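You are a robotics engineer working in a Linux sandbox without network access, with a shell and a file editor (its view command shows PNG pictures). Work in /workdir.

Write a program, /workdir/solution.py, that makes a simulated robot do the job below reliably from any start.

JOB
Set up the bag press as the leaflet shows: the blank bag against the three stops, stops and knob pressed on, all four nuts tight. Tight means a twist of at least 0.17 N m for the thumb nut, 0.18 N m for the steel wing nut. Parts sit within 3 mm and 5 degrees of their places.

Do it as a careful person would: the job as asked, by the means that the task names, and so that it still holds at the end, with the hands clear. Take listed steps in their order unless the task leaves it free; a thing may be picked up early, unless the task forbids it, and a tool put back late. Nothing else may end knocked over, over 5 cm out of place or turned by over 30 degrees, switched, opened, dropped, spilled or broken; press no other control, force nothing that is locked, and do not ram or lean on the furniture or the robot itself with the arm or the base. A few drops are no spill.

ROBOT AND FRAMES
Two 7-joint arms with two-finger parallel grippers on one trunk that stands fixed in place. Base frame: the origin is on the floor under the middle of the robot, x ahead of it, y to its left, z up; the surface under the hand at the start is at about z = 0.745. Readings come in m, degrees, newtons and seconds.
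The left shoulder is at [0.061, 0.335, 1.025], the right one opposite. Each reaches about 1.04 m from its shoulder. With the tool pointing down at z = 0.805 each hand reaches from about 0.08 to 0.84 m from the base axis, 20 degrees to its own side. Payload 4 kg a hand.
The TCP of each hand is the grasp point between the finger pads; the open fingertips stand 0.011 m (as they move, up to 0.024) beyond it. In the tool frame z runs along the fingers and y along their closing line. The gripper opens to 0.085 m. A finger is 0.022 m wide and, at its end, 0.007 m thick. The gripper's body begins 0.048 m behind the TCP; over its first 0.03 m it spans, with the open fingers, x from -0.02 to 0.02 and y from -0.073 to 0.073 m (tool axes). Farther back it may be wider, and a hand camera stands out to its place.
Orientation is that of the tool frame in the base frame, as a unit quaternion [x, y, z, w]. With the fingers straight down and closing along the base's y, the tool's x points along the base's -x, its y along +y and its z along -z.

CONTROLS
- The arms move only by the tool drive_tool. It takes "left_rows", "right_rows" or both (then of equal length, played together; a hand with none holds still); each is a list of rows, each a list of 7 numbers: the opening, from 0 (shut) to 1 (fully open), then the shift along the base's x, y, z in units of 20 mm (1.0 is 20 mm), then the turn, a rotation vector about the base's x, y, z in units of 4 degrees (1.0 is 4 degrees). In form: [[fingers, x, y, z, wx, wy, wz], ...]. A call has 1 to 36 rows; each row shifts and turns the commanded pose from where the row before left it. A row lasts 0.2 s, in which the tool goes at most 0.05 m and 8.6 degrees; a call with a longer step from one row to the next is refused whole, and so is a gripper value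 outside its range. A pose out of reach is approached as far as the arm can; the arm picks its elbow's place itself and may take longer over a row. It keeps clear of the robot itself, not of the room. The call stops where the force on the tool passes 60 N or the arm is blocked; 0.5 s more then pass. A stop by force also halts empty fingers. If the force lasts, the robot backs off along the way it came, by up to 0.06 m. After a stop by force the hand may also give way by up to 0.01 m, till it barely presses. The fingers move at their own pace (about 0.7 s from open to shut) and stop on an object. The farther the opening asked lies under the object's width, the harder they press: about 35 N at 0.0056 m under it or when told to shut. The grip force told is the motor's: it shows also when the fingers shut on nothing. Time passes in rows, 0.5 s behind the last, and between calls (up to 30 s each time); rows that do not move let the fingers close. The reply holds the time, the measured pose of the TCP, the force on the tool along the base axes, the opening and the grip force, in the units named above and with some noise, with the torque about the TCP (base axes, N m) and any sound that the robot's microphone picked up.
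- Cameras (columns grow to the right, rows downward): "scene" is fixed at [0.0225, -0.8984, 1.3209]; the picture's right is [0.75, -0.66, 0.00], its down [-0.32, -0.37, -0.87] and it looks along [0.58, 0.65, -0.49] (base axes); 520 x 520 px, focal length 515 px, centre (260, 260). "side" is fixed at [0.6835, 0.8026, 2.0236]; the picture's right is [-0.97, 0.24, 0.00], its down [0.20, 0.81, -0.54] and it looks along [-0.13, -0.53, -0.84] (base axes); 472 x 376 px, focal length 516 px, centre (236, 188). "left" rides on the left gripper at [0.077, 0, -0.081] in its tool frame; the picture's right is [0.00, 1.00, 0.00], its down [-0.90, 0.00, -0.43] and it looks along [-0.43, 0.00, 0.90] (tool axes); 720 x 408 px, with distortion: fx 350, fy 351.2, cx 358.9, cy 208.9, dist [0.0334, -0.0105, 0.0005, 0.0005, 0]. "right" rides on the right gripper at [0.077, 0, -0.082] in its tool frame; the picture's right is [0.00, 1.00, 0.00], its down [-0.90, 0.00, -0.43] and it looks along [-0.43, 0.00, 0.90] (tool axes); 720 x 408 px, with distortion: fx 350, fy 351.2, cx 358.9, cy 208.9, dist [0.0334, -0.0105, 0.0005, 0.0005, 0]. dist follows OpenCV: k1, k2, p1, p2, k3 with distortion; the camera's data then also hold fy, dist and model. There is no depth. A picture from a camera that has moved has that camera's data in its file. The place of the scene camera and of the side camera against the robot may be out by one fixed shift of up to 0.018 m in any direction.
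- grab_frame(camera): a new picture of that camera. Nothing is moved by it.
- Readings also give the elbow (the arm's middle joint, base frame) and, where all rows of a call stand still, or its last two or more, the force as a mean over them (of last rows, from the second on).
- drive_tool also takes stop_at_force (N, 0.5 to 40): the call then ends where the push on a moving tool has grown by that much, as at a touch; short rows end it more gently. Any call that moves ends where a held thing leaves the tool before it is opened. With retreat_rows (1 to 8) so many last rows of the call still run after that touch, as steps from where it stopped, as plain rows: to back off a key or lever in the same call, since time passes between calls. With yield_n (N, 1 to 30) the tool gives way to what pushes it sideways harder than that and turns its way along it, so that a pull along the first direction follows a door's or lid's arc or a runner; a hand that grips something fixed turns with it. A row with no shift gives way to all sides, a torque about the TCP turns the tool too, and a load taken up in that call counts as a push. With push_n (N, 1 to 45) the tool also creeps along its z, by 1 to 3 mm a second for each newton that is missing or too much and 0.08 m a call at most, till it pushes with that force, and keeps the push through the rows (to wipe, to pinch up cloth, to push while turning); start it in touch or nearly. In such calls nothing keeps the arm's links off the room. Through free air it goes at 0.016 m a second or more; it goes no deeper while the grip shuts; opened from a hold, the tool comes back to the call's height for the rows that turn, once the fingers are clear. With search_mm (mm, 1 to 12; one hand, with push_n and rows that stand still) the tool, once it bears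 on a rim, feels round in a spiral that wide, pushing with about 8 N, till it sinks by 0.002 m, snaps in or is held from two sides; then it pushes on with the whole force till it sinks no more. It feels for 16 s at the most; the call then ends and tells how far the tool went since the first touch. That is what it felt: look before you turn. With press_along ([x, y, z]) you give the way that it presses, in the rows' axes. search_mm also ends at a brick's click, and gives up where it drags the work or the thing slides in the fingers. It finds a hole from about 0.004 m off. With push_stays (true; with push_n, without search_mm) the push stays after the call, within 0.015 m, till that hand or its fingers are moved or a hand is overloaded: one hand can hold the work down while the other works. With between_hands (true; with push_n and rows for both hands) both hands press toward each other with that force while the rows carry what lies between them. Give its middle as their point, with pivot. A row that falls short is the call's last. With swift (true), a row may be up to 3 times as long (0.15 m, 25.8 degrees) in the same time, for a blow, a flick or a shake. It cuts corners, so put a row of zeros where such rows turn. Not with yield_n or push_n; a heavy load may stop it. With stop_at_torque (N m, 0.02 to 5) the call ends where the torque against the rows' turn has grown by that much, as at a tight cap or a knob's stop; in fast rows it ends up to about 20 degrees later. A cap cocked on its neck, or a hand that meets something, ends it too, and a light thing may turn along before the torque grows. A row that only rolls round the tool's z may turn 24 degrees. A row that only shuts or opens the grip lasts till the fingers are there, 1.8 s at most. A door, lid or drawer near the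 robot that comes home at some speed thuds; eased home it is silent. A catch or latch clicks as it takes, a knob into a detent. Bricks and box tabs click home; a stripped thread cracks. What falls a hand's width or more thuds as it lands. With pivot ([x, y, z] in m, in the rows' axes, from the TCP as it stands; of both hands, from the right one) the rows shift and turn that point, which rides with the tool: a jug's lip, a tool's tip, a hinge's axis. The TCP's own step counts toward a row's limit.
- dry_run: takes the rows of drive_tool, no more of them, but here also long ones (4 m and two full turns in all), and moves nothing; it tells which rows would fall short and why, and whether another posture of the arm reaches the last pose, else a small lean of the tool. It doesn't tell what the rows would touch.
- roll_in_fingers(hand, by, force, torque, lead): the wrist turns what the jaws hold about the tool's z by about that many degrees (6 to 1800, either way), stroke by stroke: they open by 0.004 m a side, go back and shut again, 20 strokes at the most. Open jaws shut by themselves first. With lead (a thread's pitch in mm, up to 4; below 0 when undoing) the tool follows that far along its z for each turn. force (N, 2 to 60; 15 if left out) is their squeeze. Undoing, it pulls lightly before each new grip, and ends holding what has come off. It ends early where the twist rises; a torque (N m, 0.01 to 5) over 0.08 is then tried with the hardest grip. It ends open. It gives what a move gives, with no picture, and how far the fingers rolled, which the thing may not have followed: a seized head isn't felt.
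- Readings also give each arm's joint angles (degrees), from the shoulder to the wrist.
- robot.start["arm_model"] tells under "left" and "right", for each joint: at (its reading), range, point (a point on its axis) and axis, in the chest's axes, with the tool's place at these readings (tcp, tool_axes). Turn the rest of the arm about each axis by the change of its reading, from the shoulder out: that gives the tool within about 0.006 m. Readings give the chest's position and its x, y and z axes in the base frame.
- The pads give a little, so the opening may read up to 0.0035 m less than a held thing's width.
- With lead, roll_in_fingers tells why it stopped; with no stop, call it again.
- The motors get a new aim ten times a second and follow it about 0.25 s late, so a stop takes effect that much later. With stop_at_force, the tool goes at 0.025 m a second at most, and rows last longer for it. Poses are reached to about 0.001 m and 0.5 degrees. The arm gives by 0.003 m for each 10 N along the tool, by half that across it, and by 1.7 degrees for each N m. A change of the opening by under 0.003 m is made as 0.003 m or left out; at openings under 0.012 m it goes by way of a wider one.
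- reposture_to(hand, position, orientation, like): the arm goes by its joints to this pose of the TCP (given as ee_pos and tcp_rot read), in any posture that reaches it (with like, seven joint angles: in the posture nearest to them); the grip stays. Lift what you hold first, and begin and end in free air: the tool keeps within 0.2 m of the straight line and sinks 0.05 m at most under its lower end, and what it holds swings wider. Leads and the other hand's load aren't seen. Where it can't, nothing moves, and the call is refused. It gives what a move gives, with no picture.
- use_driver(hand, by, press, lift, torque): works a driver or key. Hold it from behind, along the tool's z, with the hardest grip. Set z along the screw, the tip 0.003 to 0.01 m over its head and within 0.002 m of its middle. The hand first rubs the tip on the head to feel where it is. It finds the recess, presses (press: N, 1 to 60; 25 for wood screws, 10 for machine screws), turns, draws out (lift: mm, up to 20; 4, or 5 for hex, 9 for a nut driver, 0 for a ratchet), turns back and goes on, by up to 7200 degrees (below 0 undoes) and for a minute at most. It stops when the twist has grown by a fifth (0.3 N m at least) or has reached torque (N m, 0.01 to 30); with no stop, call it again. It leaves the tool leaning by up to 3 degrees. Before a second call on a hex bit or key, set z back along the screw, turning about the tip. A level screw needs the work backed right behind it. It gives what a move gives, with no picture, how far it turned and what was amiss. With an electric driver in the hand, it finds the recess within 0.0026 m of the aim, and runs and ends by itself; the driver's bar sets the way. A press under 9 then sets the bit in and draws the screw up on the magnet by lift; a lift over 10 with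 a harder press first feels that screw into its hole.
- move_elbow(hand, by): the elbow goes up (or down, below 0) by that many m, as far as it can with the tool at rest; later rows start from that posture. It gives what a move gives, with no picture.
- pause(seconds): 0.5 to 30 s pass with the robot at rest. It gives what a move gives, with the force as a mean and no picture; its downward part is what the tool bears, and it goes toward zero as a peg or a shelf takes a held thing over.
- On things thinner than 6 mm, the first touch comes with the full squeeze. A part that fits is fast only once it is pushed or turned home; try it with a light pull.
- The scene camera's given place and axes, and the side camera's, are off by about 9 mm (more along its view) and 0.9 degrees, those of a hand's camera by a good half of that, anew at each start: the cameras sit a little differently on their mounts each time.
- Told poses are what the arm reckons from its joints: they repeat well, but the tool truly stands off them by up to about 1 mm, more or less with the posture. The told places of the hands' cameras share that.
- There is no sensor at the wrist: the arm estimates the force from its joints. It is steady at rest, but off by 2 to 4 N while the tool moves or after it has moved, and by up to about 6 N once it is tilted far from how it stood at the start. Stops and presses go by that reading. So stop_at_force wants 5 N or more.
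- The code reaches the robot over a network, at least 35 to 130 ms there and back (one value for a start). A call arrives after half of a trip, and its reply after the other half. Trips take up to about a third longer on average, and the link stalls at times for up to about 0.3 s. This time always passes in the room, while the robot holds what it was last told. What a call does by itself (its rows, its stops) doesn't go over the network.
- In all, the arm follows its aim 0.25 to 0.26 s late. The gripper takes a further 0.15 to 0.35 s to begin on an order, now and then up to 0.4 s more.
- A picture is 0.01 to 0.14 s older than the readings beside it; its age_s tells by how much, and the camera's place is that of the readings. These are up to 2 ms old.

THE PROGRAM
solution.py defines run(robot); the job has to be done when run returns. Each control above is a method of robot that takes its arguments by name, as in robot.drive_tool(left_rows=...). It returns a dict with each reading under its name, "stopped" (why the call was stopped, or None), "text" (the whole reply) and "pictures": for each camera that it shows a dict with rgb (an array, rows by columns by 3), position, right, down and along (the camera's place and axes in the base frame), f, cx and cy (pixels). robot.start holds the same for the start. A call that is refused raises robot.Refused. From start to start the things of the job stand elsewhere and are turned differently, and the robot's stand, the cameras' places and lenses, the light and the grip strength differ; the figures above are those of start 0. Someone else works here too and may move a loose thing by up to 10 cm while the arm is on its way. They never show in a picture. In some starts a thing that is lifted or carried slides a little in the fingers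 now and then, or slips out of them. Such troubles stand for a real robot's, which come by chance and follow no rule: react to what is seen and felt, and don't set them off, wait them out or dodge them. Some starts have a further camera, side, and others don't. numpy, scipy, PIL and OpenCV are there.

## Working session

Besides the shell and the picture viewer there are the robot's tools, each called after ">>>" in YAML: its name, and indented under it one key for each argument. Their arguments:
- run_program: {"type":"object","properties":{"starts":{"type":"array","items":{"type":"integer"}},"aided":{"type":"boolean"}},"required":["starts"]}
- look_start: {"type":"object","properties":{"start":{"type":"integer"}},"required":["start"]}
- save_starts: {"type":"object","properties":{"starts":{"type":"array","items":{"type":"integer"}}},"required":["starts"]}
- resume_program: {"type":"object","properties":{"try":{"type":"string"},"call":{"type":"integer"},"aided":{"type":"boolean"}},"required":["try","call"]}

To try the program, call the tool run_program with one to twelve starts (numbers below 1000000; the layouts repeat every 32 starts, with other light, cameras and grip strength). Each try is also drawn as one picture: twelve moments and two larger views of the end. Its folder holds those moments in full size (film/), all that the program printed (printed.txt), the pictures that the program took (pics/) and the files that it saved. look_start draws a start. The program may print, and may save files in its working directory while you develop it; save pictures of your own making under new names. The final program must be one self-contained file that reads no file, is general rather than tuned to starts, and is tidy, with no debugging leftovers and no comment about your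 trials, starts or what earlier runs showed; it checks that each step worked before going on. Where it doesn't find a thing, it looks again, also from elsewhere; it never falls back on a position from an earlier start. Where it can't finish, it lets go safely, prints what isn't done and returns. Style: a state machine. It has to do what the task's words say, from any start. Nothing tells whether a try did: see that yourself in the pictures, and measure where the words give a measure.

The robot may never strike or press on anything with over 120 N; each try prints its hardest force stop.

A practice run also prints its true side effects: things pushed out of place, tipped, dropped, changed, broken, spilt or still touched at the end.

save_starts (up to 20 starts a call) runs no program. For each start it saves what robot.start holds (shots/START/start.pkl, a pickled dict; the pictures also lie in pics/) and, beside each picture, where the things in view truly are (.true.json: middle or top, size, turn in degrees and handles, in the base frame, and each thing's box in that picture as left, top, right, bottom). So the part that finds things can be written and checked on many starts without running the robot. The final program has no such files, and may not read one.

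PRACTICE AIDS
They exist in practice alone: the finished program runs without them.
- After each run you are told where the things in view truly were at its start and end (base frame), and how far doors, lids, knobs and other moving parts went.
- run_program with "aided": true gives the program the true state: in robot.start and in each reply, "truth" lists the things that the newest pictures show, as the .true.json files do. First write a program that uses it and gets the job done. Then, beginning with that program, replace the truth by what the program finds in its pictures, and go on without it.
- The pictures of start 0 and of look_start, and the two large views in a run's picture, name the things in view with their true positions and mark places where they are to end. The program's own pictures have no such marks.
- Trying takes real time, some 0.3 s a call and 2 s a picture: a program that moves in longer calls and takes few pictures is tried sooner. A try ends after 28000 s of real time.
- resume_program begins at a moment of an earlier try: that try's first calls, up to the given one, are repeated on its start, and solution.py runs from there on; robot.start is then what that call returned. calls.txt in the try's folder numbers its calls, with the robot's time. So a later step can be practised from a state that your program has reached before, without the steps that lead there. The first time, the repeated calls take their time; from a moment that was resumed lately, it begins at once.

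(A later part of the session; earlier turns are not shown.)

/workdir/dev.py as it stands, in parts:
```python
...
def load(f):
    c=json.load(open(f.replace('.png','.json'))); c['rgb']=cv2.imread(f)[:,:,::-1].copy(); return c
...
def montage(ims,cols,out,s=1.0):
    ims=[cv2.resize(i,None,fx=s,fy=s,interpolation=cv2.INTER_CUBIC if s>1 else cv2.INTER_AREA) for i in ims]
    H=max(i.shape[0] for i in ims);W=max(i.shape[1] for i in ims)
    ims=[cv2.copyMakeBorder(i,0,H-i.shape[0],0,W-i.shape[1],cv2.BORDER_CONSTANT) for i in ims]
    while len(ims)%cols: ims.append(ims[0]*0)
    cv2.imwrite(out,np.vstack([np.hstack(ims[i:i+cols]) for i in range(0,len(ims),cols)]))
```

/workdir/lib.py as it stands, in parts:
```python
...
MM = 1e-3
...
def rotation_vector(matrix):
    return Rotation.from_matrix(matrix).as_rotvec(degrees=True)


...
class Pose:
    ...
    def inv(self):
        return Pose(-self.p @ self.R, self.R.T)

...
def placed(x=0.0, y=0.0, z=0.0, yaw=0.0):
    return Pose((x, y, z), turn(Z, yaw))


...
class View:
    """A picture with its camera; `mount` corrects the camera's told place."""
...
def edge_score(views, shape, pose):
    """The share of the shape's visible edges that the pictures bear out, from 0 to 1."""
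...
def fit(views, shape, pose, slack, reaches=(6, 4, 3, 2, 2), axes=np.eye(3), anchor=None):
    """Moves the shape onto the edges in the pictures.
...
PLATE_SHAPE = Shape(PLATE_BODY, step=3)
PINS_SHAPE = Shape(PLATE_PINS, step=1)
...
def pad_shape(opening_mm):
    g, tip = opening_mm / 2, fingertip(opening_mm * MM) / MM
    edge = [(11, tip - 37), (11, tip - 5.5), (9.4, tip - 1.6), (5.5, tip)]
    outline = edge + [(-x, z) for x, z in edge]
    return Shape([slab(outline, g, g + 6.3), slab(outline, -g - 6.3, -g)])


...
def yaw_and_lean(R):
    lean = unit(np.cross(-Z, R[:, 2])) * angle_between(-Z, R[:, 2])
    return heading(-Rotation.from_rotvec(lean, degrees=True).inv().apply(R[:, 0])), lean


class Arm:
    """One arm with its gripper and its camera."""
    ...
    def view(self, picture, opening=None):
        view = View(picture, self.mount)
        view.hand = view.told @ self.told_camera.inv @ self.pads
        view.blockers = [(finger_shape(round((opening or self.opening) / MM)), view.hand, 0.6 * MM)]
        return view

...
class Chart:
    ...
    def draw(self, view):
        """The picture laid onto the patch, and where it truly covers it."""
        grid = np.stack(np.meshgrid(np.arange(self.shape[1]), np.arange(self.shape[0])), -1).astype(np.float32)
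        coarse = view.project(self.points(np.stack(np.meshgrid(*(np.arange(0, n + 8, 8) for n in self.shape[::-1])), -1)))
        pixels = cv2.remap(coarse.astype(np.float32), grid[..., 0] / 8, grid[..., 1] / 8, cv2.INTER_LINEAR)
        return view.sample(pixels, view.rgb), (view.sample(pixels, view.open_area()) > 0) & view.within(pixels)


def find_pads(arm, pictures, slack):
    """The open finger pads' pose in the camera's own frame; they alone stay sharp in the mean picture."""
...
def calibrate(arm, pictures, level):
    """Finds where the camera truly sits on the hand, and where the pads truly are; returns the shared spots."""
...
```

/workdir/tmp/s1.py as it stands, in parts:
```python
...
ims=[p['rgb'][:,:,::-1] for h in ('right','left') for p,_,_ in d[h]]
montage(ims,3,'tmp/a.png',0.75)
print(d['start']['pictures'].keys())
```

>>> run_program:
  starts: [32,39,46,47,51,53,57,59,63,42,55,62]
  aided: true

```text
start 32: the program ran to its end; ended at 56 s after 43 calls; force stops 0; side effects: none; picture: runs/009_start32/film.png
truly, at the start (base frame, m): screen rest middle [0.611, -0.254, 0.765], turned 60.0 degrees; screen rest middle [0.49, -0.466, 0.765], turned -176.0 degrees; hinge block middle [0.827, -0.33, 0.764], turned 106.0 degrees; hinge block middle [0.693, -0.301, 0.764], turned 83.0 degrees; hinge bar middle [0.688, 0.282, 0.776], turned -90.0 degrees; hinge keeper middle [0.814, -0.412, 0.758], turned 20.0 degrees; hinge keeper middle [0.66, -0.431, 0.758], turned -90.0 degrees; flat paper bag middle [0.754, 0.29, 0.815], turned -90.0 degrees; small printing screen middle [0.523, 0.371, 0.768], turned 98.0 degrees; clamp jaw middle [0.579, -0.382, 0.759], turned -90.0 degrees; clamp jaw middle [0.579, -0.444, 0.759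], turned -90.0 degrees; small squeegee middle [0.729, -0.536, 0.759], turned -147.0 degrees; register stop middle [0.417, -0.273, 0.763], turned -64.0 degrees; register stop middle [0.42, -0.334, 0.763], turned 60.0 degrees; register stop middle [0.5, -0.412, 0.763], turned -141.0 degrees; thumb nut middle [0.517, -0.245, 0.762], turned -90.0 degrees
truly, at the end (base frame, m): screen rest middle [0.611, -0.254, 0.765], turned 60.0 degrees; screen rest middle [0.49, -0.466, 0.765], turned -176.0 degrees; hinge block middle [0.827, -0.33, 0.764], turned 106.0 degrees; hinge block middle [0.693, -0.301, 0.764], turned 83.0 degrees; hinge bar middle [0.688, 0.282, 0.776], turned -90.0 degrees; hinge keeper middle [0.814, -0.412, 0.758], turned 20.0 degrees; hinge keeper middle [0.66, -0.431, 0.758], turned -90.0 degrees; flat paper bag middle [0.754, 0.29, 0.815], turned -90.0 degrees; small printing screen middle [0.523, 0.371, 0.768], turned 98.0 degrees; clamp jaw middle [0.579, -0.382, 0.759], turned -90.0 degrees; clamp jaw middle [0.579, -0.444, 0.759], turned -90.0 degrees; small squeegee middle [0.729, -0.536, 0.759], turned -147.0 degrees; register stop middle [0.417, -0.273, 0.763], turned -64.0 degrees; register stop middle [0.42, -0.334, 0.763], turned 60.0 degrees; register stop middle [0.5, -0.412, 0.763], turned -141.0 degrees; thumb nut middle [0.517, -0.245, 0.762], turned -90.0 degrees
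right [ 0.566  -0.0303  0.796 ] [ 0.9 -1.8 -1.5]
left [ 0.5647 -0.0303  0.7953] [0.5 1.1 1.1]

start 39: the program ran to its end; ended at 55 s after 43 calls; force stops 0; side effects: none; picture: runs/009_start39/film.png
truly, at the start (base frame, m): screen rest middle [0.632, -0.196, 0.765], turned 56.0 degrees; screen rest middle [0.519, -0.473, 0.761], turned -15.0 degrees; hinge block middle [0.77, -0.299, 0.764], turned 112.0 degrees; hinge block middle [0.633, -0.456, 0.763], turned -178.0 degrees; hinge bar middle [0.638, 0.332, 0.776], turned -90.0 degrees; hinge keeper middle [0.351, -0.385, 0.755], turned -3.0 degrees; hinge keeper middle [0.524, -0.266, 0.758], turned 172.0 degrees; flat paper bag middle [0.704, 0.34, 0.815], turned -90.0 degrees; small printing screen middle [0.466, 0.352, 0.768], turned -98.0 degrees; clamp jaw middle [0.529, -0.332, 0.759], turned -90.0 degrees; clamp jaw middle [0.529, -0.394, 0.759], turned -90.0 degrees; small squeegee middle [0.697, -0.29, 0.789], turned -90.0 degrees; register stop middle [0.377, -0.196, 0.763], turned 54.0 degrees; register stop middle [0.409, -0.278, 0.763], turned 41.0 degrees; register stop middle [0.37, -0.316, 0.763], turned 135.0 degrees; thumb nut middle [0.427, -0.212, 0.762], turned 109.0 degrees
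truly, at the end (base frame, m): screen rest middle [0.632, -0.196, 0.765], turned 56.0 degrees; screen rest middle [0.519, -0.473, 0.761], turned -15.0 degrees; hinge block middle [0.77, -0.299, 0.764], turned 112.0 degrees; hinge block middle [0.633, -0.456, 0.763], turned -178.0 degrees; hinge bar middle [0.638, 0.332, 0.776], turned -90.0 degrees; hinge keeper middle [0.351, -0.385, 0.755], turned -3.0 degrees; hinge keeper middle [0.524, -0.266, 0.758], turned 172.0 degrees; flat paper bag middle [0.704, 0.34, 0.815], turned -90.0 degrees; small printing screen middle [0.466, 0.352, 0.768], turned -98.0 degrees; clamp jaw middle [0.529, -0.332, 0.759], turned -90.0 degrees; clamp jaw middle [0.529, -0.394, 0.759], turned -90.0 degrees; small squeegee middle [0.697, -0.29, 0.789], turned -90.0 degrees; register stop middle [0.377, -0.196, 0.763], turned 54.0 degrees; register stop middle [0.409, -0.278, 0.763], turned 41.0 degrees; register stop middle [0.37, -0.316, 0.763], turned 135.0 degrees; thumb nut middle [0.427, -0.212, 0.762], turned 109.0 degrees
right [0.5155 0.0198 0.7953] [-0.4  0.9  2.6]
left [0.5157 0.02   0.7963] [1.4 0.5 2.2]

start 46: the program ran to its end; ended at 54 s after 43 calls; force stops 0; side effects: none; picture: runs/009_start46/film.png
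truly, at the start (base frame, m): screen rest middle [0.694, -0.135, 0.765], turned -109.0 degrees; screen rest middle [0.8, -0.347, 0.765], turned -81.0 degrees; hinge block middle [0.756, -0.133, 0.764], turned -12.0 degrees; hinge block middle [0.757, -0.409, 0.762], turned -57.0 degrees; hinge bar middle [0.738, 0.382, 0.776], turned -90.0 degrees; hinge keeper middle [0.603, -0.202, 0.758], turned 16.0 degrees; hinge keeper middle [0.887, -0.268, 0.758], turned 26.0 degrees; flat paper bag middle [0.804, 0.39, 0.815], turned -90.0 degrees; small printing screen middle [0.571, 0.399, 0.768], turned 1.0 degrees; clamp jaw middle [0.629, -0.282, 0.759], turned -90.0 degrees; clamp jaw middle [0.629, -0.344, 0.759], turned -90.0 degrees; small squeegee middle [0.797, -0.24, 0.789], turned -90.0 degrees; register stop middle [0.51, -0.145, 0.763], turned -90.0 degrees; register stop middle [0.473, -0.179, 0.763], turned 8.0 degrees; register stop middle [0.519, -0.285, 0.763], turned -128.0 degrees; thumb nut middle [0.599, -0.12, 0.762], turned 30.0 degrees
truly, at the end (base frame, m): screen rest middle [0.694, -0.135, 0.765], turned -109.0 degrees; screen rest middle [0.8, -0.347, 0.765], turned -81.0 degrees; hinge block middle [0.756, -0.133, 0.764], turned -12.0 degrees; hinge block middle [0.757, -0.409, 0.762], turned -57.0 degrees; hinge bar middle [0.738, 0.382, 0.776], turned -90.0 degrees; hinge keeper middle [0.603, -0.202, 0.758], turned 16.0 degrees; hinge keeper middle [0.887, -0.268, 0.758], turned 26.0 degrees; flat paper bag middle [0.804, 0.39, 0.815], turned -90.0 degrees; small printing screen middle [0.571, 0.399, 0.768], turned 1.0 degrees; clamp jaw middle [0.629, -0.282, 0.759], turned -90.0 degrees; clamp jaw middle [0.629, -0.344, 0.759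], turned -90.0 degrees; small squeegee middle [0.797, -0.24, 0.789], turned -90.0 degrees; register stop middle [0.51, -0.145, 0.763], turned -90.0 degrees; register stop middle [0.473, -0.179, 0.763], turned 8.0 degrees; register stop middle [0.519, -0.285, 0.763], turned -128.0 degrees; thumb nut middle [0.599, -0.12, 0.762], turned 30.0 degrees
right [0.6157 0.0706 0.7959] [-0.8 -1.2  2.9]
left [0.615  0.0707 0.7953] [-0.5  1.   1.2]

start 47: the program ran to its end; ended at 59 s after 43 calls; force stops 0; side effects: none; picture: runs/009_start47/film.png
truly, at the start (base frame, m): screen rest middle [0.652, -0.207, 0.765], turned -95.0 degrees; screen rest middle [0.693, -0.427, 0.765], turned -154.0 degrees; hinge block middle [0.696, -0.279, 0.764], turned -106.0 degrees; hinge block middle [0.763, -0.456, 0.764], turned 171.0 degrees; hinge bar middle [0.88, 0.336, 0.776], turned 96.0 degrees; hinge keeper middle [0.762, -0.231, 0.758], turned -155.0 degrees; hinge keeper middle [0.525, -0.505, 0.757], turned -62.0 degrees; flat paper bag middle [0.804, 0.29, 0.815], turned -90.0 degrees; small printing screen middle [0.595, 0.282, 0.768], turned -90.0 degrees; clamp jaw middle [0.629, -0.382, 0.759], turned -90.0 degrees; clamp jaw middle [0.629, -0.444, 0.759], turned -90.0 degrees; small squeegee middle [0.833, -0.444, 0.787], turned -72.0 degrees; register stop middle [0.514, -0.227, 0.763], turned -163.0 degrees; register stop middle [0.485, -0.279, 0.763], turned 83.0 degrees; register stop middle [0.536, -0.354, 0.763], turned -179.0 degrees; thumb nut middle [0.578, -0.225, 0.762], turned -69.0 degrees
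truly, at the end (base frame, m): screen rest middle [0.652, -0.207, 0.765], turned -95.0 degrees; screen rest middle [0.693, -0.427, 0.765], turned -154.0 degrees; hinge block middle [0.696, -0.279, 0.764], turned -106.0 degrees; hinge block middle [0.763, -0.456, 0.764], turned 171.0 degrees; hinge bar middle [0.88, 0.336, 0.776], turned 96.0 degrees; hinge keeper middle [0.762, -0.231, 0.758], turned -155.0 degrees; hinge keeper middle [0.525, -0.505, 0.757], turned -62.0 degrees; flat paper bag middle [0.804, 0.29, 0.815], turned -90.0 degrees; small printing screen middle [0.595, 0.282, 0.768], turned -90.0 degrees; clamp jaw middle [0.629, -0.382, 0.759], turned -90.0 degrees; clamp jaw middle [0.629, -0.444, 0.759], turned -90.0 degrees; small squeegee middle [0.833, -0.444, 0.787], turned -72.0 degrees; register stop middle [0.514, -0.227, 0.763], turned -163.0 degrees; register stop middle [0.485, -0.279, 0.763], turned 83.0 degrees; register stop middle [0.536, -0.354, 0.763], turned -179.0 degrees; thumb nut middle [0.578, -0.225, 0.762], turned -69.0 degrees
right [ 0.6161 -0.0314  0.7958] [-3.5 -1.1  0. ]
left [ 0.6161 -0.03    0.7955] [-0.8 -0.6 -0.2]

start 51: the program ran to its end; ended at 52 s after 43 calls; force stops 0; side effects: none; picture: runs/009_start51/film.png
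truly, at the start (base frame, m): screen rest middle [0.609, -0.178, 0.765], turned -97.0 degrees; screen rest middle [0.434, -0.447, 0.765], turned 152.0 degrees; hinge block middle [0.535, -0.243, 0.764], turned 161.0 degrees; hinge block middle [0.299, -0.074, 0.76], turned -177.0 degrees; hinge bar middle [0.588, 0.332, 0.776], turned -90.0 degrees; hinge keeper middle [0.739, -0.29, 0.758], turned -68.0 degrees; hinge keeper middle [0.591, -0.374, 0.758], turned -130.0 degrees; flat paper bag middle [0.654, 0.34, 0.815], turned -90.0 degrees; small printing screen middle [0.445, 0.332, 0.768], turned -90.0 degrees; clamp jaw middle [0.479, -0.332, 0.759], turned -90.0 degrees; clamp jaw middle [0.479, -0.394, 0.759], turned -90.0 degrees; small squeegee middle [0.663, -0.418, 0.787], turned 67.0 degrees; register stop middle [0.351, -0.225, 0.763], turned -94.0 degrees; register stop middle [0.336, -0.285, 0.763], turned 173.0 degrees; register stop middle [0.339, -0.344, 0.763], turned 108.0 degrees; thumb nut middle [0.417, -0.195, 0.762], turned -90.0 degrees
truly, at the end (base frame, m): screen rest middle [0.609, -0.178, 0.765], turned -97.0 degrees; screen rest middle [0.434, -0.447, 0.765], turned 152.0 degrees; hinge block middle [0.535, -0.243, 0.764], turned 161.0 degrees; hinge block middle [0.299, -0.074, 0.76], turned -177.0 degrees; hinge bar middle [0.588, 0.332, 0.776], turned -90.0 degrees; hinge keeper middle [0.739, -0.29, 0.758], turned -68.0 degrees; hinge keeper middle [0.591, -0.374, 0.758], turned -130.0 degrees; flat paper bag middle [0.654, 0.34, 0.815], turned -90.0 degrees; small printing screen middle [0.445, 0.332, 0.768], turned -90.0 degrees; clamp jaw middle [0.479, -0.332, 0.759], turned -90.0 degrees; clamp jaw middle [0.479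, -0.394, 0.759], turned -90.0 degrees; small squeegee middle [0.663, -0.418, 0.787], turned 67.0 degrees; register stop middle [0.351, -0.225, 0.763], turned -94.0 degrees; register stop middle [0.336, -0.285, 0.763], turned 173.0 degrees; register stop middle [0.339, -0.344, 0.763], turned 108.0 degrees; thumb nut middle [0.417, -0.195, 0.762], turned -90.0 degrees
right [0.4651 0.0207 0.7967] [-0.6 -0.3  0.4]
left [0.4653 0.0197 0.7961] [-1.1 -0.2  2.5]

start 53: the program ran to its end; ended at 49 s after 43 calls; force stops 0; side effects: none; picture: runs/009_start53/film.png
truly, at the start (base frame, m): screen rest middle [0.386, -0.6, 0.765], turned -120.0 degrees; screen rest middle [0.457, -0.431, 0.765], turned -8.0 degrees; hinge block middle [0.56, -0.345, 0.764], turned -90.0 degrees; hinge block middle [0.503, -0.343, 0.764], turned -5.0 degrees; hinge bar middle [0.573, 0.278, 0.776], turned 90.0 degrees; hinge keeper middle [0.612, -0.588, 0.758], turned 63.0 degrees; hinge keeper middle [0.651, -0.531, 0.758], turned -85.0 degrees; flat paper bag middle [0.654, 0.19, 0.815], turned -90.0 degrees; small printing screen middle [0.414, 0.214, 0.768], turned -107.0 degrees; clamp jaw middle [0.479, -0.482, 0.759], turned -90.0 degrees; clamp jaw middle [0.479, -0.544, 0.759], turned -90.0 degrees; small squeegee middle [0.729, -0.465, 0.787], turned 31.0 degrees; register stop middle [0.339, -0.341, 0.763], turned 107.0 degrees; register stop middle [0.34, -0.394, 0.763], turned -154.0 degrees; register stop middle [0.323, -0.458, 0.763], turned 113.0 degrees; thumb nut middle [0.378, -0.325, 0.762], turned -96.0 degrees
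truly, at the end (base frame, m): screen rest middle [0.386, -0.6, 0.765], turned -120.0 degrees; screen rest middle [0.457, -0.431, 0.765], turned -8.0 degrees; hinge block middle [0.56, -0.345, 0.764], turned -90.0 degrees; hinge block middle [0.503, -0.343, 0.764], turned -5.0 degrees; hinge bar middle [0.573, 0.278, 0.776], turned 90.0 degrees; hinge keeper middle [0.612, -0.588, 0.758], turned 63.0 degrees; hinge keeper middle [0.651, -0.531, 0.758], turned -85.0 degrees; flat paper bag middle [0.654, 0.19, 0.815], turned -90.0 degrees; small printing screen middle [0.414, 0.214, 0.768], turned -107.0 degrees; clamp jaw middle [0.479, -0.482, 0.759], turned -90.0 degrees; clamp jaw middle [0.479, -0.544, 0.759], turned -90.0 degrees; small squeegee middle [0.729, -0.465, 0.787], turned 31.0 degrees; register stop middle [0.339, -0.341, 0.763], turned 107.0 degrees; register stop middle [0.34, -0.394, 0.763], turned -154.0 degrees; register stop middle [0.323, -0.458, 0.763], turned 113.0 degrees; thumb nut middle [0.378, -0.325, 0.762], turned -96.0 degrees
MISS right 0.495 -0.55 -90 None
MISS right 0.655 -0.51 -180 None
MISS right 0.515 -0.51 -180 None
MISS right 0.375 -0.51 -180 None
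MISS right 0.46499999999999997 -0.19 -180 None
right [ 0.5018 -0.542   0.9082] [-1.8  1.   1. ]
left [ 0.4652 -0.1297  0.7959] [-0.5 -0.1  2.4]

start 57: the program ran to its end; ended at 55 s after 43 calls; force stops 0; side effects: none; picture: runs/009_start57/film.png
truly, at the start (base frame, m): screen rest middle [0.684, -0.465, 0.761], turned 87.0 degrees; screen rest middle [0.825, -0.34, 0.765], turned -33.0 degrees; hinge block middle [0.622, -0.256, 0.764], turned -120.0 degrees; hinge block middle [0.742, -0.4, 0.764], turned -4.0 degrees; hinge bar middle [0.686, 0.385, 0.776], turned -98.0 degrees; hinge keeper middle [0.66, -0.319, 0.758], turned -90.0 degrees; hinge keeper middle [0.679, -0.38, 0.758], turned 100.0 degrees; flat paper bag middle [0.754, 0.34, 0.815], turned -90.0 degrees; small printing screen middle [0.521, 0.342, 0.768], turned -7.0 degrees; clamp jaw middle [0.579, -0.332, 0.759], turned -90.0 degrees; clamp jaw middle [0.579, -0.394, 0.759], turned -90.0 degrees; small squeegee middle [0.822, -0.281, 0.787], turned 172.0 degrees; register stop middle [0.415, -0.204, 0.763], turned 5.0 degrees; register stop middle [0.426, -0.286, 0.763], turned 27.0 degrees; register stop middle [0.416, -0.331, 0.763], turned 46.0 degrees; thumb nut middle [0.549, -0.249, 0.762], turned 56.0 degrees
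truly, at the end (base frame, m): screen rest middle [0.684, -0.465, 0.761], turned 87.0 degrees; screen rest middle [0.825, -0.34, 0.765], turned -33.0 degrees; hinge block middle [0.622, -0.256, 0.764], turned -120.0 degrees; hinge block middle [0.742, -0.4, 0.764], turned -4.0 degrees; hinge bar middle [0.686, 0.385, 0.776], turned -98.0 degrees; hinge keeper middle [0.66, -0.319, 0.758], turned -90.0 degrees; hinge keeper middle [0.679, -0.38, 0.758], turned 100.0 degrees; flat paper bag middle [0.754, 0.34, 0.815], turned -90.0 degrees; small printing screen middle [0.521, 0.342, 0.768], turned -7.0 degrees; clamp jaw middle [0.579, -0.332, 0.759], turned -90.0 degrees; clamp jaw middle [0.579, -0.394, 0.759], turned -90.0 degrees; small squeegee middle [0.822, -0.281, 0.787], turned 172.0 degrees; register stop middle [0.415, -0.204, 0.763], turned 5.0 degrees; register stop middle [0.426, -0.286, 0.763], turned 27.0 degrees; register stop middle [0.416, -0.331, 0.763], turned 46.0 degrees; thumb nut middle [0.549, -0.249, 0.762], turned 56.0 degrees
right [0.5658 0.0209 0.7959] [0.9 0.8 2.7]
left [0.5648 0.0192 0.7945] [-0.8 -0.9  3.4]

start 59: the program ran to its end; ended at 46 s after 43 calls; force stops 0; side effects: none; picture: runs/009_start59/film.png
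truly, at the start (base frame, m): screen rest middle [0.543, -0.533, 0.765], turned 19.0 degrees; screen rest middle [0.509, -0.307, 0.765], turned -13.0 degrees; hinge block middle [0.492, -0.471, 0.764], turned 5.0 degrees; hinge block middle [0.587, -0.28, 0.764], turned 175.0 degrees; hinge bar middle [0.538, 0.232, 0.776], turned -90.0 degrees; hinge keeper middle [0.459, -0.547, 0.758], turned 59.0 degrees; hinge keeper middle [0.66, -0.419, 0.758], turned -139.0 degrees; flat paper bag middle [0.604, 0.24, 0.815], turned -90.0 degrees; small printing screen middle [0.395, 0.232, 0.768], turned -90.0 degrees; clamp jaw middle [0.429, -0.432, 0.759], turned -90.0 degrees; clamp jaw middle [0.429, -0.494, 0.759], turned -90.0 degrees; small squeegee middle [0.597, -0.39, 0.789], turned -90.0 degrees; register stop middle [0.31, -0.295, 0.763], turned -90.0 degrees; register stop middle [0.264, -0.369, 0.763], turned -143.0 degrees; register stop middle [0.28, -0.418, 0.763], turned -175.0 degrees; thumb nut middle [0.401, -0.283, 0.762], turned 161.0 degrees
truly, at the end (base frame, m): screen rest middle [0.543, -0.533, 0.765], turned 19.0 degrees; screen rest middle [0.509, -0.307, 0.765], turned -13.0 degrees; hinge block middle [0.492, -0.471, 0.764], turned 5.0 degrees; hinge block middle [0.587, -0.28, 0.764], turned 175.0 degrees; hinge bar middle [0.538, 0.232, 0.776], turned -90.0 degrees; hinge keeper middle [0.459, -0.547, 0.758], turned 59.0 degrees; hinge keeper middle [0.66, -0.419, 0.758], turned -139.0 degrees; flat paper bag middle [0.604, 0.24, 0.815], turned -90.0 degrees; small printing screen middle [0.395, 0.232, 0.768], turned -90.0 degrees; clamp jaw middle [0.429, -0.432, 0.759], turned -90.0 degrees; clamp jaw middle [0.429, -0.494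, 0.759], turned -90.0 degrees; small squeegee middle [0.597, -0.39, 0.789], turned -90.0 degrees; register stop middle [0.31, -0.295, 0.763], turned -90.0 degrees; register stop middle [0.264, -0.369, 0.763], turned -143.0 degrees; register stop middle [0.28, -0.418, 0.763], turned -175.0 degrees; thumb nut middle [0.401, -0.283, 0.762], turned 161.0 degrees
MISS right 0.44499999999999995 -0.5 -90 None
MISS right 0.605 -0.46 -180 None
MISS right 0.46499999999999997 -0.46 -180 None
MISS right 0.32499999999999996 -0.46 -180 None
MISS right 0.4149999999999999 -0.14 -180 None
right [ 0.5236 -0.47    0.9099] [-1.9  1.1  2.6]
left [ 0.4149 -0.0803  0.7959] [-1.8  0.7 -0.2]

start 63: the program ran to its end; ended at 59 s after 43 calls; force stops 0; side effects: none; picture: runs/009_start63/film.png
truly, at the start (base frame, m): screen rest middle [0.312, -0.103, 0.765], turned 104.0 degrees; screen rest middle [0.695, -0.357, 0.765], turned -149.0 degrees; hinge block middle [0.518, -0.258, 0.764], turned 175.0 degrees; hinge block middle [0.549, -0.374, 0.764], turned 151.0 degrees; hinge bar middle [0.595, 0.274, 0.776], turned -86.0 degrees; hinge keeper middle [0.541, -0.466, 0.758], turned -161.0 degrees; hinge keeper middle [0.661, -0.465, 0.758], turned 115.0 degrees; flat paper bag middle [0.654, 0.29, 0.815], turned -90.0 degrees; small printing screen middle [0.433, 0.322, 0.768], turned -1.0 degrees; clamp jaw middle [0.479, -0.382, 0.759], turned -90.0 degrees; clamp jaw middle [0.479, -0.444, 0.759], turned -90.0 degrees; small squeegee middle [0.405, -0.545, 0.754], turned -168.0 degrees; register stop middle [0.312, -0.263, 0.763], turned -78.0 degrees; register stop middle [0.339, -0.299, 0.763], turned -179.0 degrees; register stop middle [0.344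, -0.385, 0.763], turned 82.0 degrees; thumb nut middle [0.417, -0.245, 0.762], turned -90.0 degrees
truly, at the end (base frame, m): screen rest middle [0.312, -0.103, 0.765], turned 104.0 degrees; screen rest middle [0.695, -0.357, 0.765], turned -149.0 degrees; hinge block middle [0.518, -0.258, 0.764], turned 175.0 degrees; hinge block middle [0.549, -0.374, 0.764], turned 151.0 degrees; hinge bar middle [0.595, 0.274, 0.776], turned -86.0 degrees; hinge keeper middle [0.541, -0.466, 0.758], turned -161.0 degrees; hinge keeper middle [0.661, -0.465, 0.758], turned 115.0 degrees; flat paper bag middle [0.654, 0.29, 0.815], turned -90.0 degrees; small printing screen middle [0.433, 0.322, 0.768], turned -1.0 degrees; clamp jaw middle [0.479, -0.382, 0.759], turned -90.0 degrees; clamp jaw middle [0.479, -0.444, 0.759], turned -90.0 degrees; small squeegee middle [0.405, -0.545, 0.754], turned -168.0 degrees; register stop middle [0.312, -0.263, 0.763], turned -78.0 degrees; register stop middle [0.339, -0.299, 0.763], turned -179.0 degrees; register stop middle [0.344, -0.385, 0.763], turned 82.0 degrees; thumb nut middle [0.417, -0.245, 0.762], turned -90.0 degrees
right [ 0.4661 -0.0296  0.7957] [ 1.1 -1.   1.5]
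left [ 0.4653 -0.0298  0.7958] [-1.   1.   0.3]

start 42: the program ran to its end; ended at 52 s after 43 calls; force stops 0; side effects: none; picture: runs/009_start42/film.png
truly, at the start (base frame, m): screen rest middle [0.433, -0.257, 0.765], turned 160.0 degrees; screen rest middle [0.562, -0.27, 0.765], turned -14.0 degrees; hinge block middle [0.778, -0.308, 0.764], turned 24.0 degrees; hinge block middle [0.625, -0.3, 0.764], turned -135.0 degrees; hinge bar middle [0.54, 0.224, 0.776], turned -176.0 degrees; hinge keeper middle [0.677, -0.155, 0.758], turned 95.0 degrees; hinge keeper middle [0.374, -0.341, 0.758], turned 95.0 degrees; flat paper bag middle [0.704, 0.34, 0.815], turned -90.0 degrees; small printing screen middle [0.461, 0.377, 0.768], turned -10.0 degrees; clamp jaw middle [0.529, -0.332, 0.759], turned -90.0 degrees; clamp jaw middle [0.529, -0.394, 0.759], turned -90.0 degrees; small squeegee middle [0.665, -0.443, 0.787], turned 58.0 degrees; register stop middle [0.379, -0.175, 0.763], turned 24.0 degrees; register stop middle [0.386, -0.283, 0.763], turned -31.0 degrees; register stop middle [0.427, -0.327, 0.763], turned 32.0 degrees; thumb nut middle [0.457, -0.201, 0.762], turned -111.0 degrees
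truly, at the end (base frame, m): screen rest middle [0.433, -0.257, 0.765], turned 160.0 degrees; screen rest middle [0.562, -0.27, 0.765], turned -14.0 degrees; hinge block middle [0.778, -0.308, 0.764], turned 24.0 degrees; hinge block middle [0.625, -0.3, 0.764], turned -135.0 degrees; hinge bar middle [0.54, 0.224, 0.776], turned -176.0 degrees; hinge keeper middle [0.677, -0.155, 0.758], turned 95.0 degrees; hinge keeper middle [0.374, -0.341, 0.758], turned 95.0 degrees; flat paper bag middle [0.704, 0.34, 0.815], turned -90.0 degrees; small printing screen middle [0.461, 0.377, 0.768], turned -10.0 degrees; clamp jaw middle [0.529, -0.332, 0.759], turned -90.0 degrees; clamp jaw middle [0.529, -0.394, 0.759], turned -90.0 degrees; small squeegee middle [0.665, -0.443, 0.787], turned 58.0 degrees; register stop middle [0.379, -0.175, 0.763], turned 24.0 degrees; register stop middle [0.386, -0.283, 0.763], turned -31.0 degrees; register stop middle [0.427, -0.327, 0.763], turned 32.0 degrees; thumb nut middle [0.457, -0.201, 0.762], turned -111.0 degrees
right [0.516  0.0207 0.7957] [-1.  -0.8  1.4]
left [0.5148 0.0198 0.7957] [-0.7  0.7  2.3]

start 55: the program ran to its end; ended at 57 s after 43 calls; force stops 0; side effects: none; picture: runs/009_start55/film.png
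truly, at the start (base frame, m): screen rest middle [0.829, -0.552, 0.765], turned 175.0 degrees; screen rest middle [0.774, -0.332, 0.765], turned -148.0 degrees; hinge block middle [0.638, -0.388, 0.764], turned 53.0 degrees; hinge block middle [0.899, -0.428, 0.764], turned 127.0 degrees; hinge bar middle [0.738, 0.182, 0.776], turned -90.0 degrees; hinge keeper middle [0.758, -0.442, 0.758], turned -176.0 degrees; hinge keeper middle [0.744, -0.562, 0.758], turned 36.0 degrees; flat paper bag middle [0.804, 0.19, 0.815], turned -90.0 degrees; small printing screen middle [0.595, 0.182, 0.768], turned -90.0 degrees; clamp jaw middle [0.629, -0.482, 0.759], turned -90.0 degrees; clamp jaw middle [0.629, -0.544, 0.759], turned -90.0 degrees; small squeegee middle [0.881, -0.484, 0.787], turned 173.0 degrees; register stop middle [0.487, -0.364, 0.763], turned -70.0 degrees; register stop middle [0.47, -0.433, 0.763], turned -15.0 degrees; register stop middle [0.471, -0.513, 0.763], turned 7.0 degrees; thumb nut middle [0.567, -0.345, 0.762], turned -90.0 degrees
truly, at the end (base frame, m): screen rest middle [0.829, -0.552, 0.765], turned 175.0 degrees; screen rest middle [0.774, -0.332, 0.765], turned -148.0 degrees; hinge block middle [0.638, -0.388, 0.764], turned 53.0 degrees; hinge block middle [0.899, -0.428, 0.764], turned 127.0 degrees; hinge bar middle [0.738, 0.182, 0.776], turned -90.0 degrees; hinge keeper middle [0.758, -0.442, 0.758], turned -176.0 degrees; hinge keeper middle [0.744, -0.562, 0.758], turned 36.0 degrees; flat paper bag middle [0.804, 0.19, 0.815], turned -90.0 degrees; small printing screen middle [0.595, 0.182, 0.768], turned -90.0 degrees; clamp jaw middle [0.629, -0.482, 0.759], turned -90.0 degrees; clamp jaw middle [0.629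, -0.544, 0.759], turned -90.0 degrees; small squeegee middle [0.881, -0.484, 0.787], turned 173.0 degrees; register stop middle [0.487, -0.364, 0.763], turned -70.0 degrees; register stop middle [0.47, -0.433, 0.763], turned -15.0 degrees; register stop middle [0.471, -0.513, 0.763], turned 7.0 degrees; thumb nut middle [0.567, -0.345, 0.762], turned -90.0 degrees
MISS right 0.745 -0.51 0 None
right [ 0.6153 -0.1293  0.7951] [-0.1  1.5  2.5]
left [ 0.6149 -0.1298  0.796 ] [-1.9 -0.4  0.1]

start 62: the program ran to its end; ended at 45 s after 43 calls; force stops 0; side effects: none; picture: runs/009_start62/film.png
truly, at the start (base frame, m): screen rest middle [0.483, -0.562, 0.762], turned 95.0 degrees; screen rest middle [0.424, -0.377, 0.765], turned 4.0 degrees; hinge block middle [0.51, -0.295, 0.764], turned -90.0 degrees; hinge block middle [0.666, -0.432, 0.764], turned 7.0 degrees; hinge bar middle [0.538, 0.232, 0.776], turned -90.0 degrees; hinge keeper middle [0.54, -0.351, 0.758], turned -7.0 degrees; hinge keeper middle [0.572, -0.504, 0.758], turned -38.0 degrees; flat paper bag middle [0.604, 0.24, 0.815], turned -90.0 degrees; small printing screen middle [0.374, 0.217, 0.768], turned -151.0 degrees; clamp jaw middle [0.429, -0.432, 0.759], turned -90.0 degrees; clamp jaw middle [0.429, -0.494, 0.759], turned -90.0 degrees; small squeegee middle [0.597, -0.39, 0.789], turned -90.0 degrees; register stop middle [0.272, -0.324, 0.763], turned -168.0 degrees; register stop middle [0.31, -0.357, 0.763], turned -90.0 degrees; register stop middle [0.277, -0.379, 0.763], turned -62.0 degrees; thumb nut middle [0.367, -0.295, 0.762], turned -90.0 degrees
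truly, at the end (base frame, m): screen rest middle [0.483, -0.562, 0.762], turned 95.0 degrees; screen rest middle [0.424, -0.377, 0.765], turned 4.0 degrees; hinge block middle [0.51, -0.295, 0.764], turned -90.0 degrees; hinge block middle [0.666, -0.432, 0.764], turned 7.0 degrees; hinge bar middle [0.538, 0.232, 0.776], turned -90.0 degrees; hinge keeper middle [0.54, -0.351, 0.758], turned -7.0 degrees; hinge keeper middle [0.572, -0.504, 0.758], turned -38.0 degrees; flat paper bag middle [0.604, 0.24, 0.815], turned -90.0 degrees; small printing screen middle [0.374, 0.217, 0.768], turned -151.0 degrees; clamp jaw middle [0.429, -0.432, 0.759], turned -90.0 degrees; clamp jaw middle [0.429, -0.494, 0.759], turned -90.0 degrees; small squeegee middle [0.597, -0.39, 0.789], turned -90.0 degrees; register stop middle [0.272, -0.324, 0.763], turned -168.0 degrees; register stop middle [0.31, -0.357, 0.763], turned -90.0 degrees; register stop middle [0.277, -0.379, 0.763], turned -62.0 degrees; thumb nut middle [0.367, -0.295, 0.762], turned -90.0 degrees
MISS right 0.44499999999999995 -0.5 -90 None
MISS right 0.605 -0.46 -180 None
MISS right 0.46499999999999997 -0.46 -180 None
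MISS right 0.32499999999999996 -0.46 -180 None
MISS right 0.4149999999999999 -0.14 -180 None
right [ 0.523  -0.4698  0.91  ] [-1.6 -0.5 -0.3]
left [ 0.4149 -0.08    0.7959] [-1.2  0.9  2.1]
```

```bash
cd /workdir
cat runs/009_start59/calls.txt | sed -n 1,26p | tr '\n' ';'; cat > tmp/t.py <<'E'
import pickle,numpy as np
from lib import *
d=pickle.load(open('runs/009_start59/survey.pkl','rb'))
for _,p,R in d['right']: print(np.round(p,3),np.round(yaw_and_lean(R)[0],1),np.round(yaw_and_lean(R)[1],1))
m=d['start']['arm_model']
import json
for s in m: print(s,json.dumps(m[s],default=lambda o:o.tolist()))
print(d['start']['right_joint angles'])
print([k for k in d['start']])
E
./py tmp/t.py
```

```text
1 2.5 s drive_tool;2 2.6 s grab_frame;3 4.6 s drive_tool;4 4.7 s grab_frame;5 7.0 s drive_tool;6 7.1 s grab_frame;7 8.8 s drive_tool;8 8.9 s grab_frame;9 10.2 s drive_tool;10 10.3 s grab_frame;11 11.6 s drive_tool;12 11.6 s grab_frame;13 12.4 s drive_tool;14 12.5 s grab_frame;15 13.3 s drive_tool;16 13.4 s grab_frame;17 14.1 s drive_tool;18 14.2 s grab_frame;19 15.0 s drive_tool;20 15.1 s grab_frame;21 16.4 s drive_tool;22 18.6 s drive_tool;23 19.7 s drive_tool;24 19.8 s grab_frame;25 21.7 s drive_tool;26 23.2 s drive_tool;[ 0.4   -0.22   1.121] -0.0 [-0.3 -0.2  0. ]
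[ 0.275 -0.46   0.95 ] 0.1 [ 0.1 -0.1  0. ]
[ 0.426 -0.46   0.95 ] 0.0 [ 0.1  0.3 -0. ]
[ 0.545 -0.46   0.95 ] 0.0 [ 0.1  0.2 -0. ]
[ 0.528 -0.469  0.951] -13.6 [ 0.7 -0.2  0. ]
[ 0.528 -0.469  0.951] -14.0 [ 1.1 -0.5  0. ]
[ 0.528 -0.47   0.951] -14.5 [ 1.5 -0.8  0. ]
[ 0.525 -0.471  0.951] -15.5 [ 1.9 -1.2  0. ]
[ 0.525 -0.471  0.95 ] -16.0 [ 2.2 -1.5  0. ]
left {"at": [25.98, 20.69, -25.63, 85.31, 9.03, 76.02, 127.66], "range": [[-175.0, 175.0], [-126.0, 126.0], [-175.0, 175.0], [2.0, 145.0], [-175.0, 175.0], [-117.0, 117.0], [-175.0, 175.0]], "point": [[0.06, 0.33, -0.1284], [0.0624, 0.3348, 0.0], [0.132, 0.308, 0.1968], [0.1939, 0.2714, 0.3946], [0.3127, 0.1072, 0.3454], [0.3753, 0.0257, 0.3198], [0.3752, 0.0255, 0.1524]], "axis": [[0.0, 0.0, -1.0], [0.438, 0.899, 0.0], [0.3176, -0.1547, 0.9355], [0.7587, 0.6333, -0.1528], [0.5929, -0.7684, -0.2409], [0.7916, 0.611, -0.0005], [0.0, -0.0008, -1.0]], "slides": [false, false, false, false, false, false, false], "tcp": [0.3752, 0.0254, 0.0103], "tool_axes": [[-1.0, -0.0001, 0.0], [-0.0001, 1.0, -0.0008], [0.0, -0.0008, -1.0]]}
right {"at": [33.11, 13.39, 58.61, 94.8, -11.62, 78.3, -152.78], "range": [[-175.0, 175.0], [-126.0, 126.0], [-175.0, 175.0], [2.0, 145.0], [-175.0, 175.0], [-117.0, 117.0], [-175.0, 175.0]], "point": [[0.06, -0.33, -0.1284], [0.0629, -0.3345, 0.0], [0.1072, -0.3132, 0.2047], [0.1507, -0.2809, 0.4081], [0.3349, -0.3685, 0.3648], [0.4273, -0.4157, 0.3434], [0.4275, -0.4157, 0.176]], "axis": [[0.0, 0.0, 1.0], [-0.5463, 0.8376, 0.0], [-0.194, -0.1265, -0.9728], [0.411, 0.8899, -0.1977], [-0.8714, 0.4473, 0.2016], [0.4566, 0.8897, -0.0004], [-0.0009, 0.001, 1.0]], "slides": [false, false, false, false, false, false, false], "tcp": [0.4277, -0.4158, 0.0339], "tool_axes": [[-1.0, -0.0009, -0.0009], [-0.0009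, 1.0, -0.001], [0.0009, -0.001, -1.0]]}
[33.1, 13.4, 58.6, 94.8, -11.6, 78.3, -152.8]
['stopped', 'text', 't', 'left_ee_pos', 'left_tcp_rot', 'left_contact_force', 'left_ft_torque', 'left_opening', 'left_gripper_force', 'left_joint angles', 'left_elbow', 'right_ee_pos', 'right_tcp_rot', 'right_contact_force', 'right_ft_torque', 'right_opening', 'right_gripper_force', 'right_joint angles', 'right_elbow', 'chest position', 'chest axes', 'truth', 'pictures', 'arm_model']
```

View /workdir/runs/009_start59/film.png

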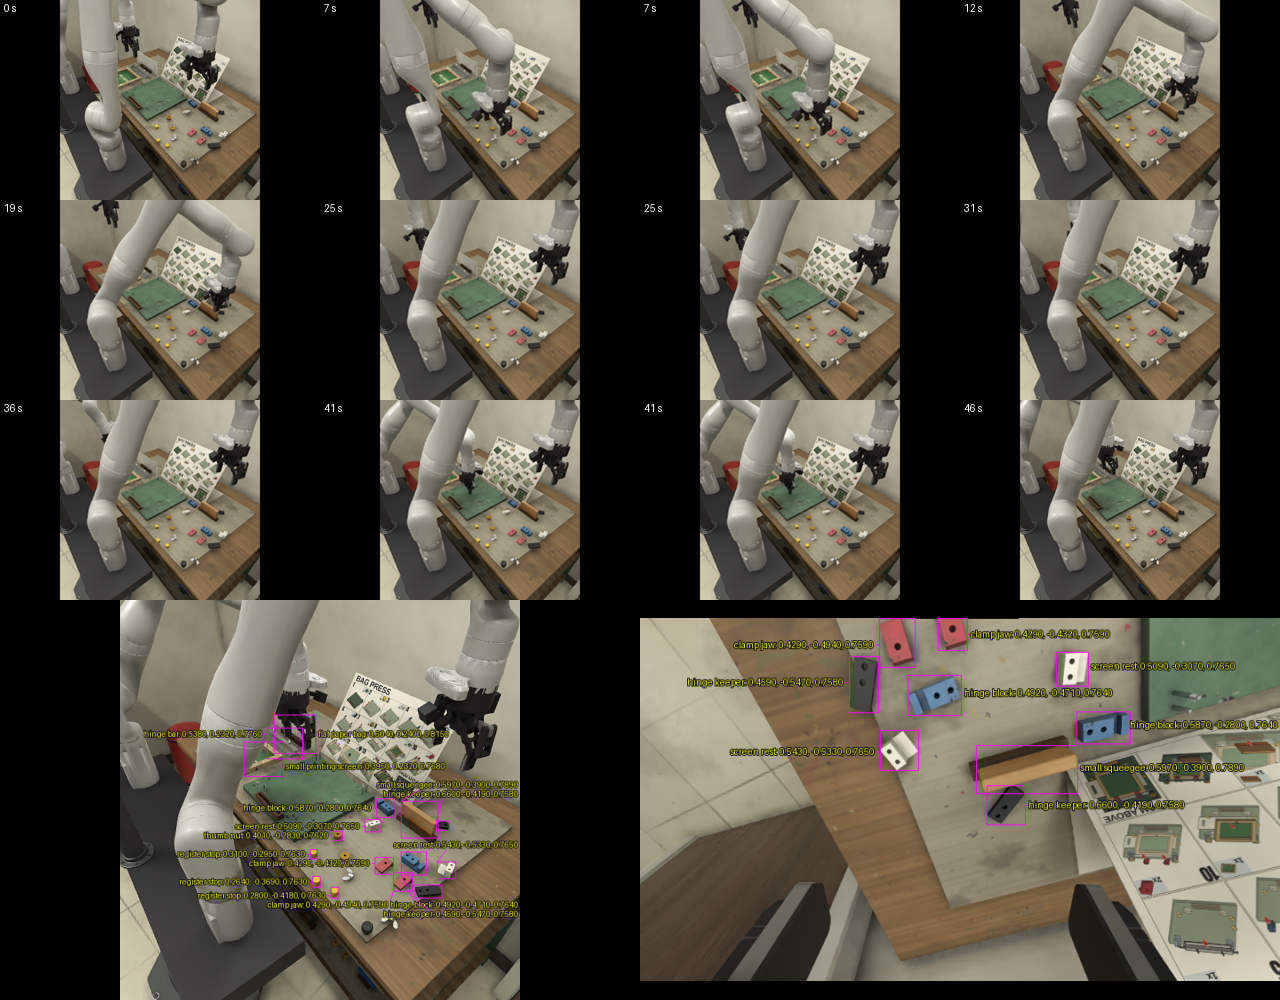

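```bash
cd /workdir
cat > tmp/cal.py <<'E'
import pickle,sys,time,glob,numpy as np
from lib import *
from meas import draw,montage
class Rb: pass
ims=[]
for run in sorted(glob.glob('runs/009*')):
  d=pickle.load(open(run+'/survey.pkl','rb'))
  rb=Rb(); rb.start=d['start']
  for h in ('right','left'):
    if d[h+'_touch'][0][2]>0.85: continue
    a=Arm(rb,h); t=time.time()
    pics=[p for p,_,_ in d[h]]
    pads,score=find_pads(a,pics,(6,6,6,.3,.3,.5)); m=a.told_camera.inv@pads.inv
    spots=calibrate(a,pics,0.754)
    V=[a.view(p) for p in pics]
    P=placed(*d['plate'],0.772,-90)
    P=fit(V,PLATE_SHAPE,P,(9,9,9,.01,.01,3),(12,8,5,3,2,2))
    P2=fit(V[-1:],PINS_SHAPE,P,(2,2,.01,.01,.01,1),(2,2))
    tc=a.told_camera.R
    print(run[-2:],h[0],'pads',np.round(tc@m.p/MM,1),np.round(rotation_vector(m.R),2),round(score,2),'BA',np.round(tc@a.mount.p/MM,1),np.round(rotation_vector(a.mount.R),2),'pads',np.round(a.pads.p/MM,1),len(spots),'plate',np.round((P.p-(*d['plate'],d[h+'_touch'][0][2]-.024))/MM,1),round(P.yaw+90,2),round(edge_score(V,PLATE_SHAPE,P),2),np.round((P2.p-P.p)[:2]/MM,1),round(a.opening*1e3,1))
    mean = dict(pics[0], rgb=np.mean([p["rgb"] for p in pics], 0).astype(np.uint8),position=np.zeros(3), right=X, down=Y, along=Z)
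    if len(ims)<6: ims.append(draw(View(mean),pad_shape(85),pads,1.5,gain=1.8))
montage(ims,2,'tmp/a.png')
E
./py tmp/cal.py
```

```text
32 r pads [-3.3 -2.9 -3.3] [-0.05 -0.02 -0.28] 0.66 BA [-3.7 -3.  -1.8] [-0.16 -0.03 -0.16] pads [-0.6 -0.2  1.4] 67 plate [ 2.5  0.4 -2.3] -0.01 0.66 [-0.4 -0.1] 85.1
32 l pads [-2.5 -2.   1.1] [-0.08 -0.22 -0.27] 0.63 BA [-1.8 -2.3  5.1] [-0.34 -0.38 -0.22] pads [ 0.4 -0.6  3.6] 146 plate [ 2.7  1.5 -5.1] 0.27 0.74 [-0.2 -0.2] 85.1
39 r pads [-3.7  1.2 -1.5] [-0.05 -0.12 -0.3 ] 0.67 BA [-3.2  2.4 -1.5] [ 0.21 -0.6  -0.21] pads [0.9 0.2 0.3] 117 plate [ 0.5 -1.  -1.5] 0.03 0.71 [-0.3  0.6] 85.2
39 l pads [-4.5 -0.9  0.9] [-0.07  0.04  0.12] 0.7 BA [-4.6  0.1  5. ] [-0.08  0.09  0.14] pads [-0.1  1.1  4. ] 146 plate [ 1.7  0.8 -5.4] 0.08 0.83 [-0.3  0.5] 85.2
42 r pads [-5.2  0.6 -2.5] [ 0.08 -0.06 -0.44] 0.39 BA [-4.3  0.4  1.8] [ 0.4  -0.44 -0.52] pads [ 1.3 -0.8 -2.7] 63 plate [ 0.  -0.7  0.9] 0.06 0.56 [ 0.1 -0.4] 85.3
42 l pads [-2.5  5.8  1.4] [ 0.08  0.13 -0.15] 0.52 BA [-2.1  5.5  4.7] [ 0.42  0.41 -0.25] pads [0.9 0.3 3.2] 91 plate [ 1.   0.9 -4.9] 0.03 0.67 [0.2 0.1] 85.3
46 r pads [-5.3  3.8  1.7] [-0.1   0.28  0.22] 0.62 BA [-4.3  3.   1.7] [-0.23  0.57  0.07] pads [ 0.8 -0.2 -0.2] 87 plate [ 0.2 -1.  -1.3] 0.01 0.7 [-0.1  0.7] 85.1
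46 l pads [-5.3 -0.8  0. ] [0.12 0.02 0.43] 0.41 BA [-5.2 -1.8  6.4] [ 0.52  0.32 -0.41] pads [0.7 0.5 0.5] 116 plate [-1.2  0.4 -2.2] -0.03 0.74 [0.1 0.3] 85.1
47 r pads [-3.2 -5.9  2.1] [0.12 0.02 0.27] 0.42 BA [-3.8 -6.8  5.9] [ 0.26  0.19 -0.3 ] pads [-0.3  0.1  0.9] 38 plate [ 1.2  2.3 -1.3] 0.13 0.69 [-0.2 -0.4] 85.1
47 l pads [-3.8  3.6 -0.5] [0.05 0.02 0.56] 0.39 BA [-3.7  3.   6.5] [ 0.13 -0.1   0.2 ] pads [ 0.2 -0.4 -0.2] 107 plate [ 2.4  0.9 -1.2] 0.05 0.82 [-0.1 -0.9] 85.1
51 r pads [-0.9  0.   2.6] [0.07 0.12 0.17] 0.4 BA [-0.4 -1.5  6.9] [ 0.16  0.31 -0.31] pads [ 0.6 -0.6  0.9] 71 plate [ 0.4 -1.6 -2.6] 0.06 0.6 [0.  0.4] 85.3
51 l pads [-9.2  4.9 -1.7] [ 0.08  0.07 -0.02] 0.42 BA [-8.2  5.6  4.4] [0.47 0.04 0.19] pads [ 1.5  0.4 -0. ] 178 plate [-0.1 -0.7 -2.3] -0.06 0.72 [0.1 0.7] 85.3
53 l pads [ 7.8 -0.3 -6.7] [0.04 0.05 0.18] 0.35 BA [ 7.2  0.6 -9.5] [0.31 0.29 0.62] pads [-0.3  0.9  1.2] 137 plate [ 2.8 -2.   4.1] 0.19 0.38 [0.6 0.1] 85.2
55 r pads [ 3.4 -2.3  0.4] [-0.   -0.01  0.24] 0.64 BA [ 4.3 -2.1  0. ] [-0.02 -0.14  0.37] pads [ 0.9 -0.1 -0.4] 117 plate [ 1.3 -1.  -0.5] -0.15 0.68 [-0.5  0.4] 85.3
55 l pads [ 2.2 -2.6 -3.3] [-0.01 -0.22  0.42] 0.63 BA [ 2.2 -1.   0.1] [ 0.05 -0.49  0.41] pads [0.  1.  3.5] 156 plate [0.1 5.  0.5] 0.13 0.56 [0.1 0.4] 85.3
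57 r pads [-2.7  3.  -3.6] [-0.24 -0.02  0.1 ] 0.53 BA [-2.3  2.1 -3.8] [-0.24  0.04 -0.02] pads [-0.5 -0.   1.1] 127 plate [ 1.3 -0.3 -2.7] 0.01 0.68 [-0.   0.4] 85.3
57 l pads [-0.6  5.4 -2.6] [0.05 0.15 0.59] 0.66 BA [-0.9  4.6  1.2] [0.23 0.13 0.56] pads [-0.1 -0.8  4. ] 91 plate [ 0.8 -0.1 -5. ] 0.15 0.69 [-0.4 -0. ] 85.3
59 l pads [ 1.4  2.5 -0.1] [-0.05 -0.12 -0.32] 0.64 BA [0.9 2.3 4.1] [-0.11 -0.3  -0.53] pads [-0.6 -0.4  4. ] 136 plate [ 2.8 -0.3 -5.1] 0.09 0.72 [-0.5 -0.4] 85.1
62 l pads [ 1.8 -1.7 -3.1] [ 0.04  0.03 -0.2 ] 0.62 BA [ 1.1 -1.2  1.1] [-0.    0.1  -0.49] pads [-0.7  1.   4.2] 93 plate [ 2.1  2.1 -5.2] 0.03 0.68 [-0.3 -0.3] 85.3
63 r pads [-2.7  0.9 -4.5] [-0.11  0.09 -0.39] 0.5 BA [-2.7  1.3 -4.3] [-0.35  0.16 -0.45] pads [-0.3  0.6  2. ] 51 plate [ 1.2  1.2 -4.5] 0.07 0.61 [ 0.3 -0. ] 85.3
63 l pads [1.7 5.1 0.6] [0.03 0.03 0.11] 0.42 BA [ 0.4  4.5 -1.1] [ 0.05  0.02 -0.18] pads [-1.4 -0.3  3.2] 206 plate [ 2.9 -0.1 -5.8] 0.08 0.74 [-0.4 -0.1] 85.3
```

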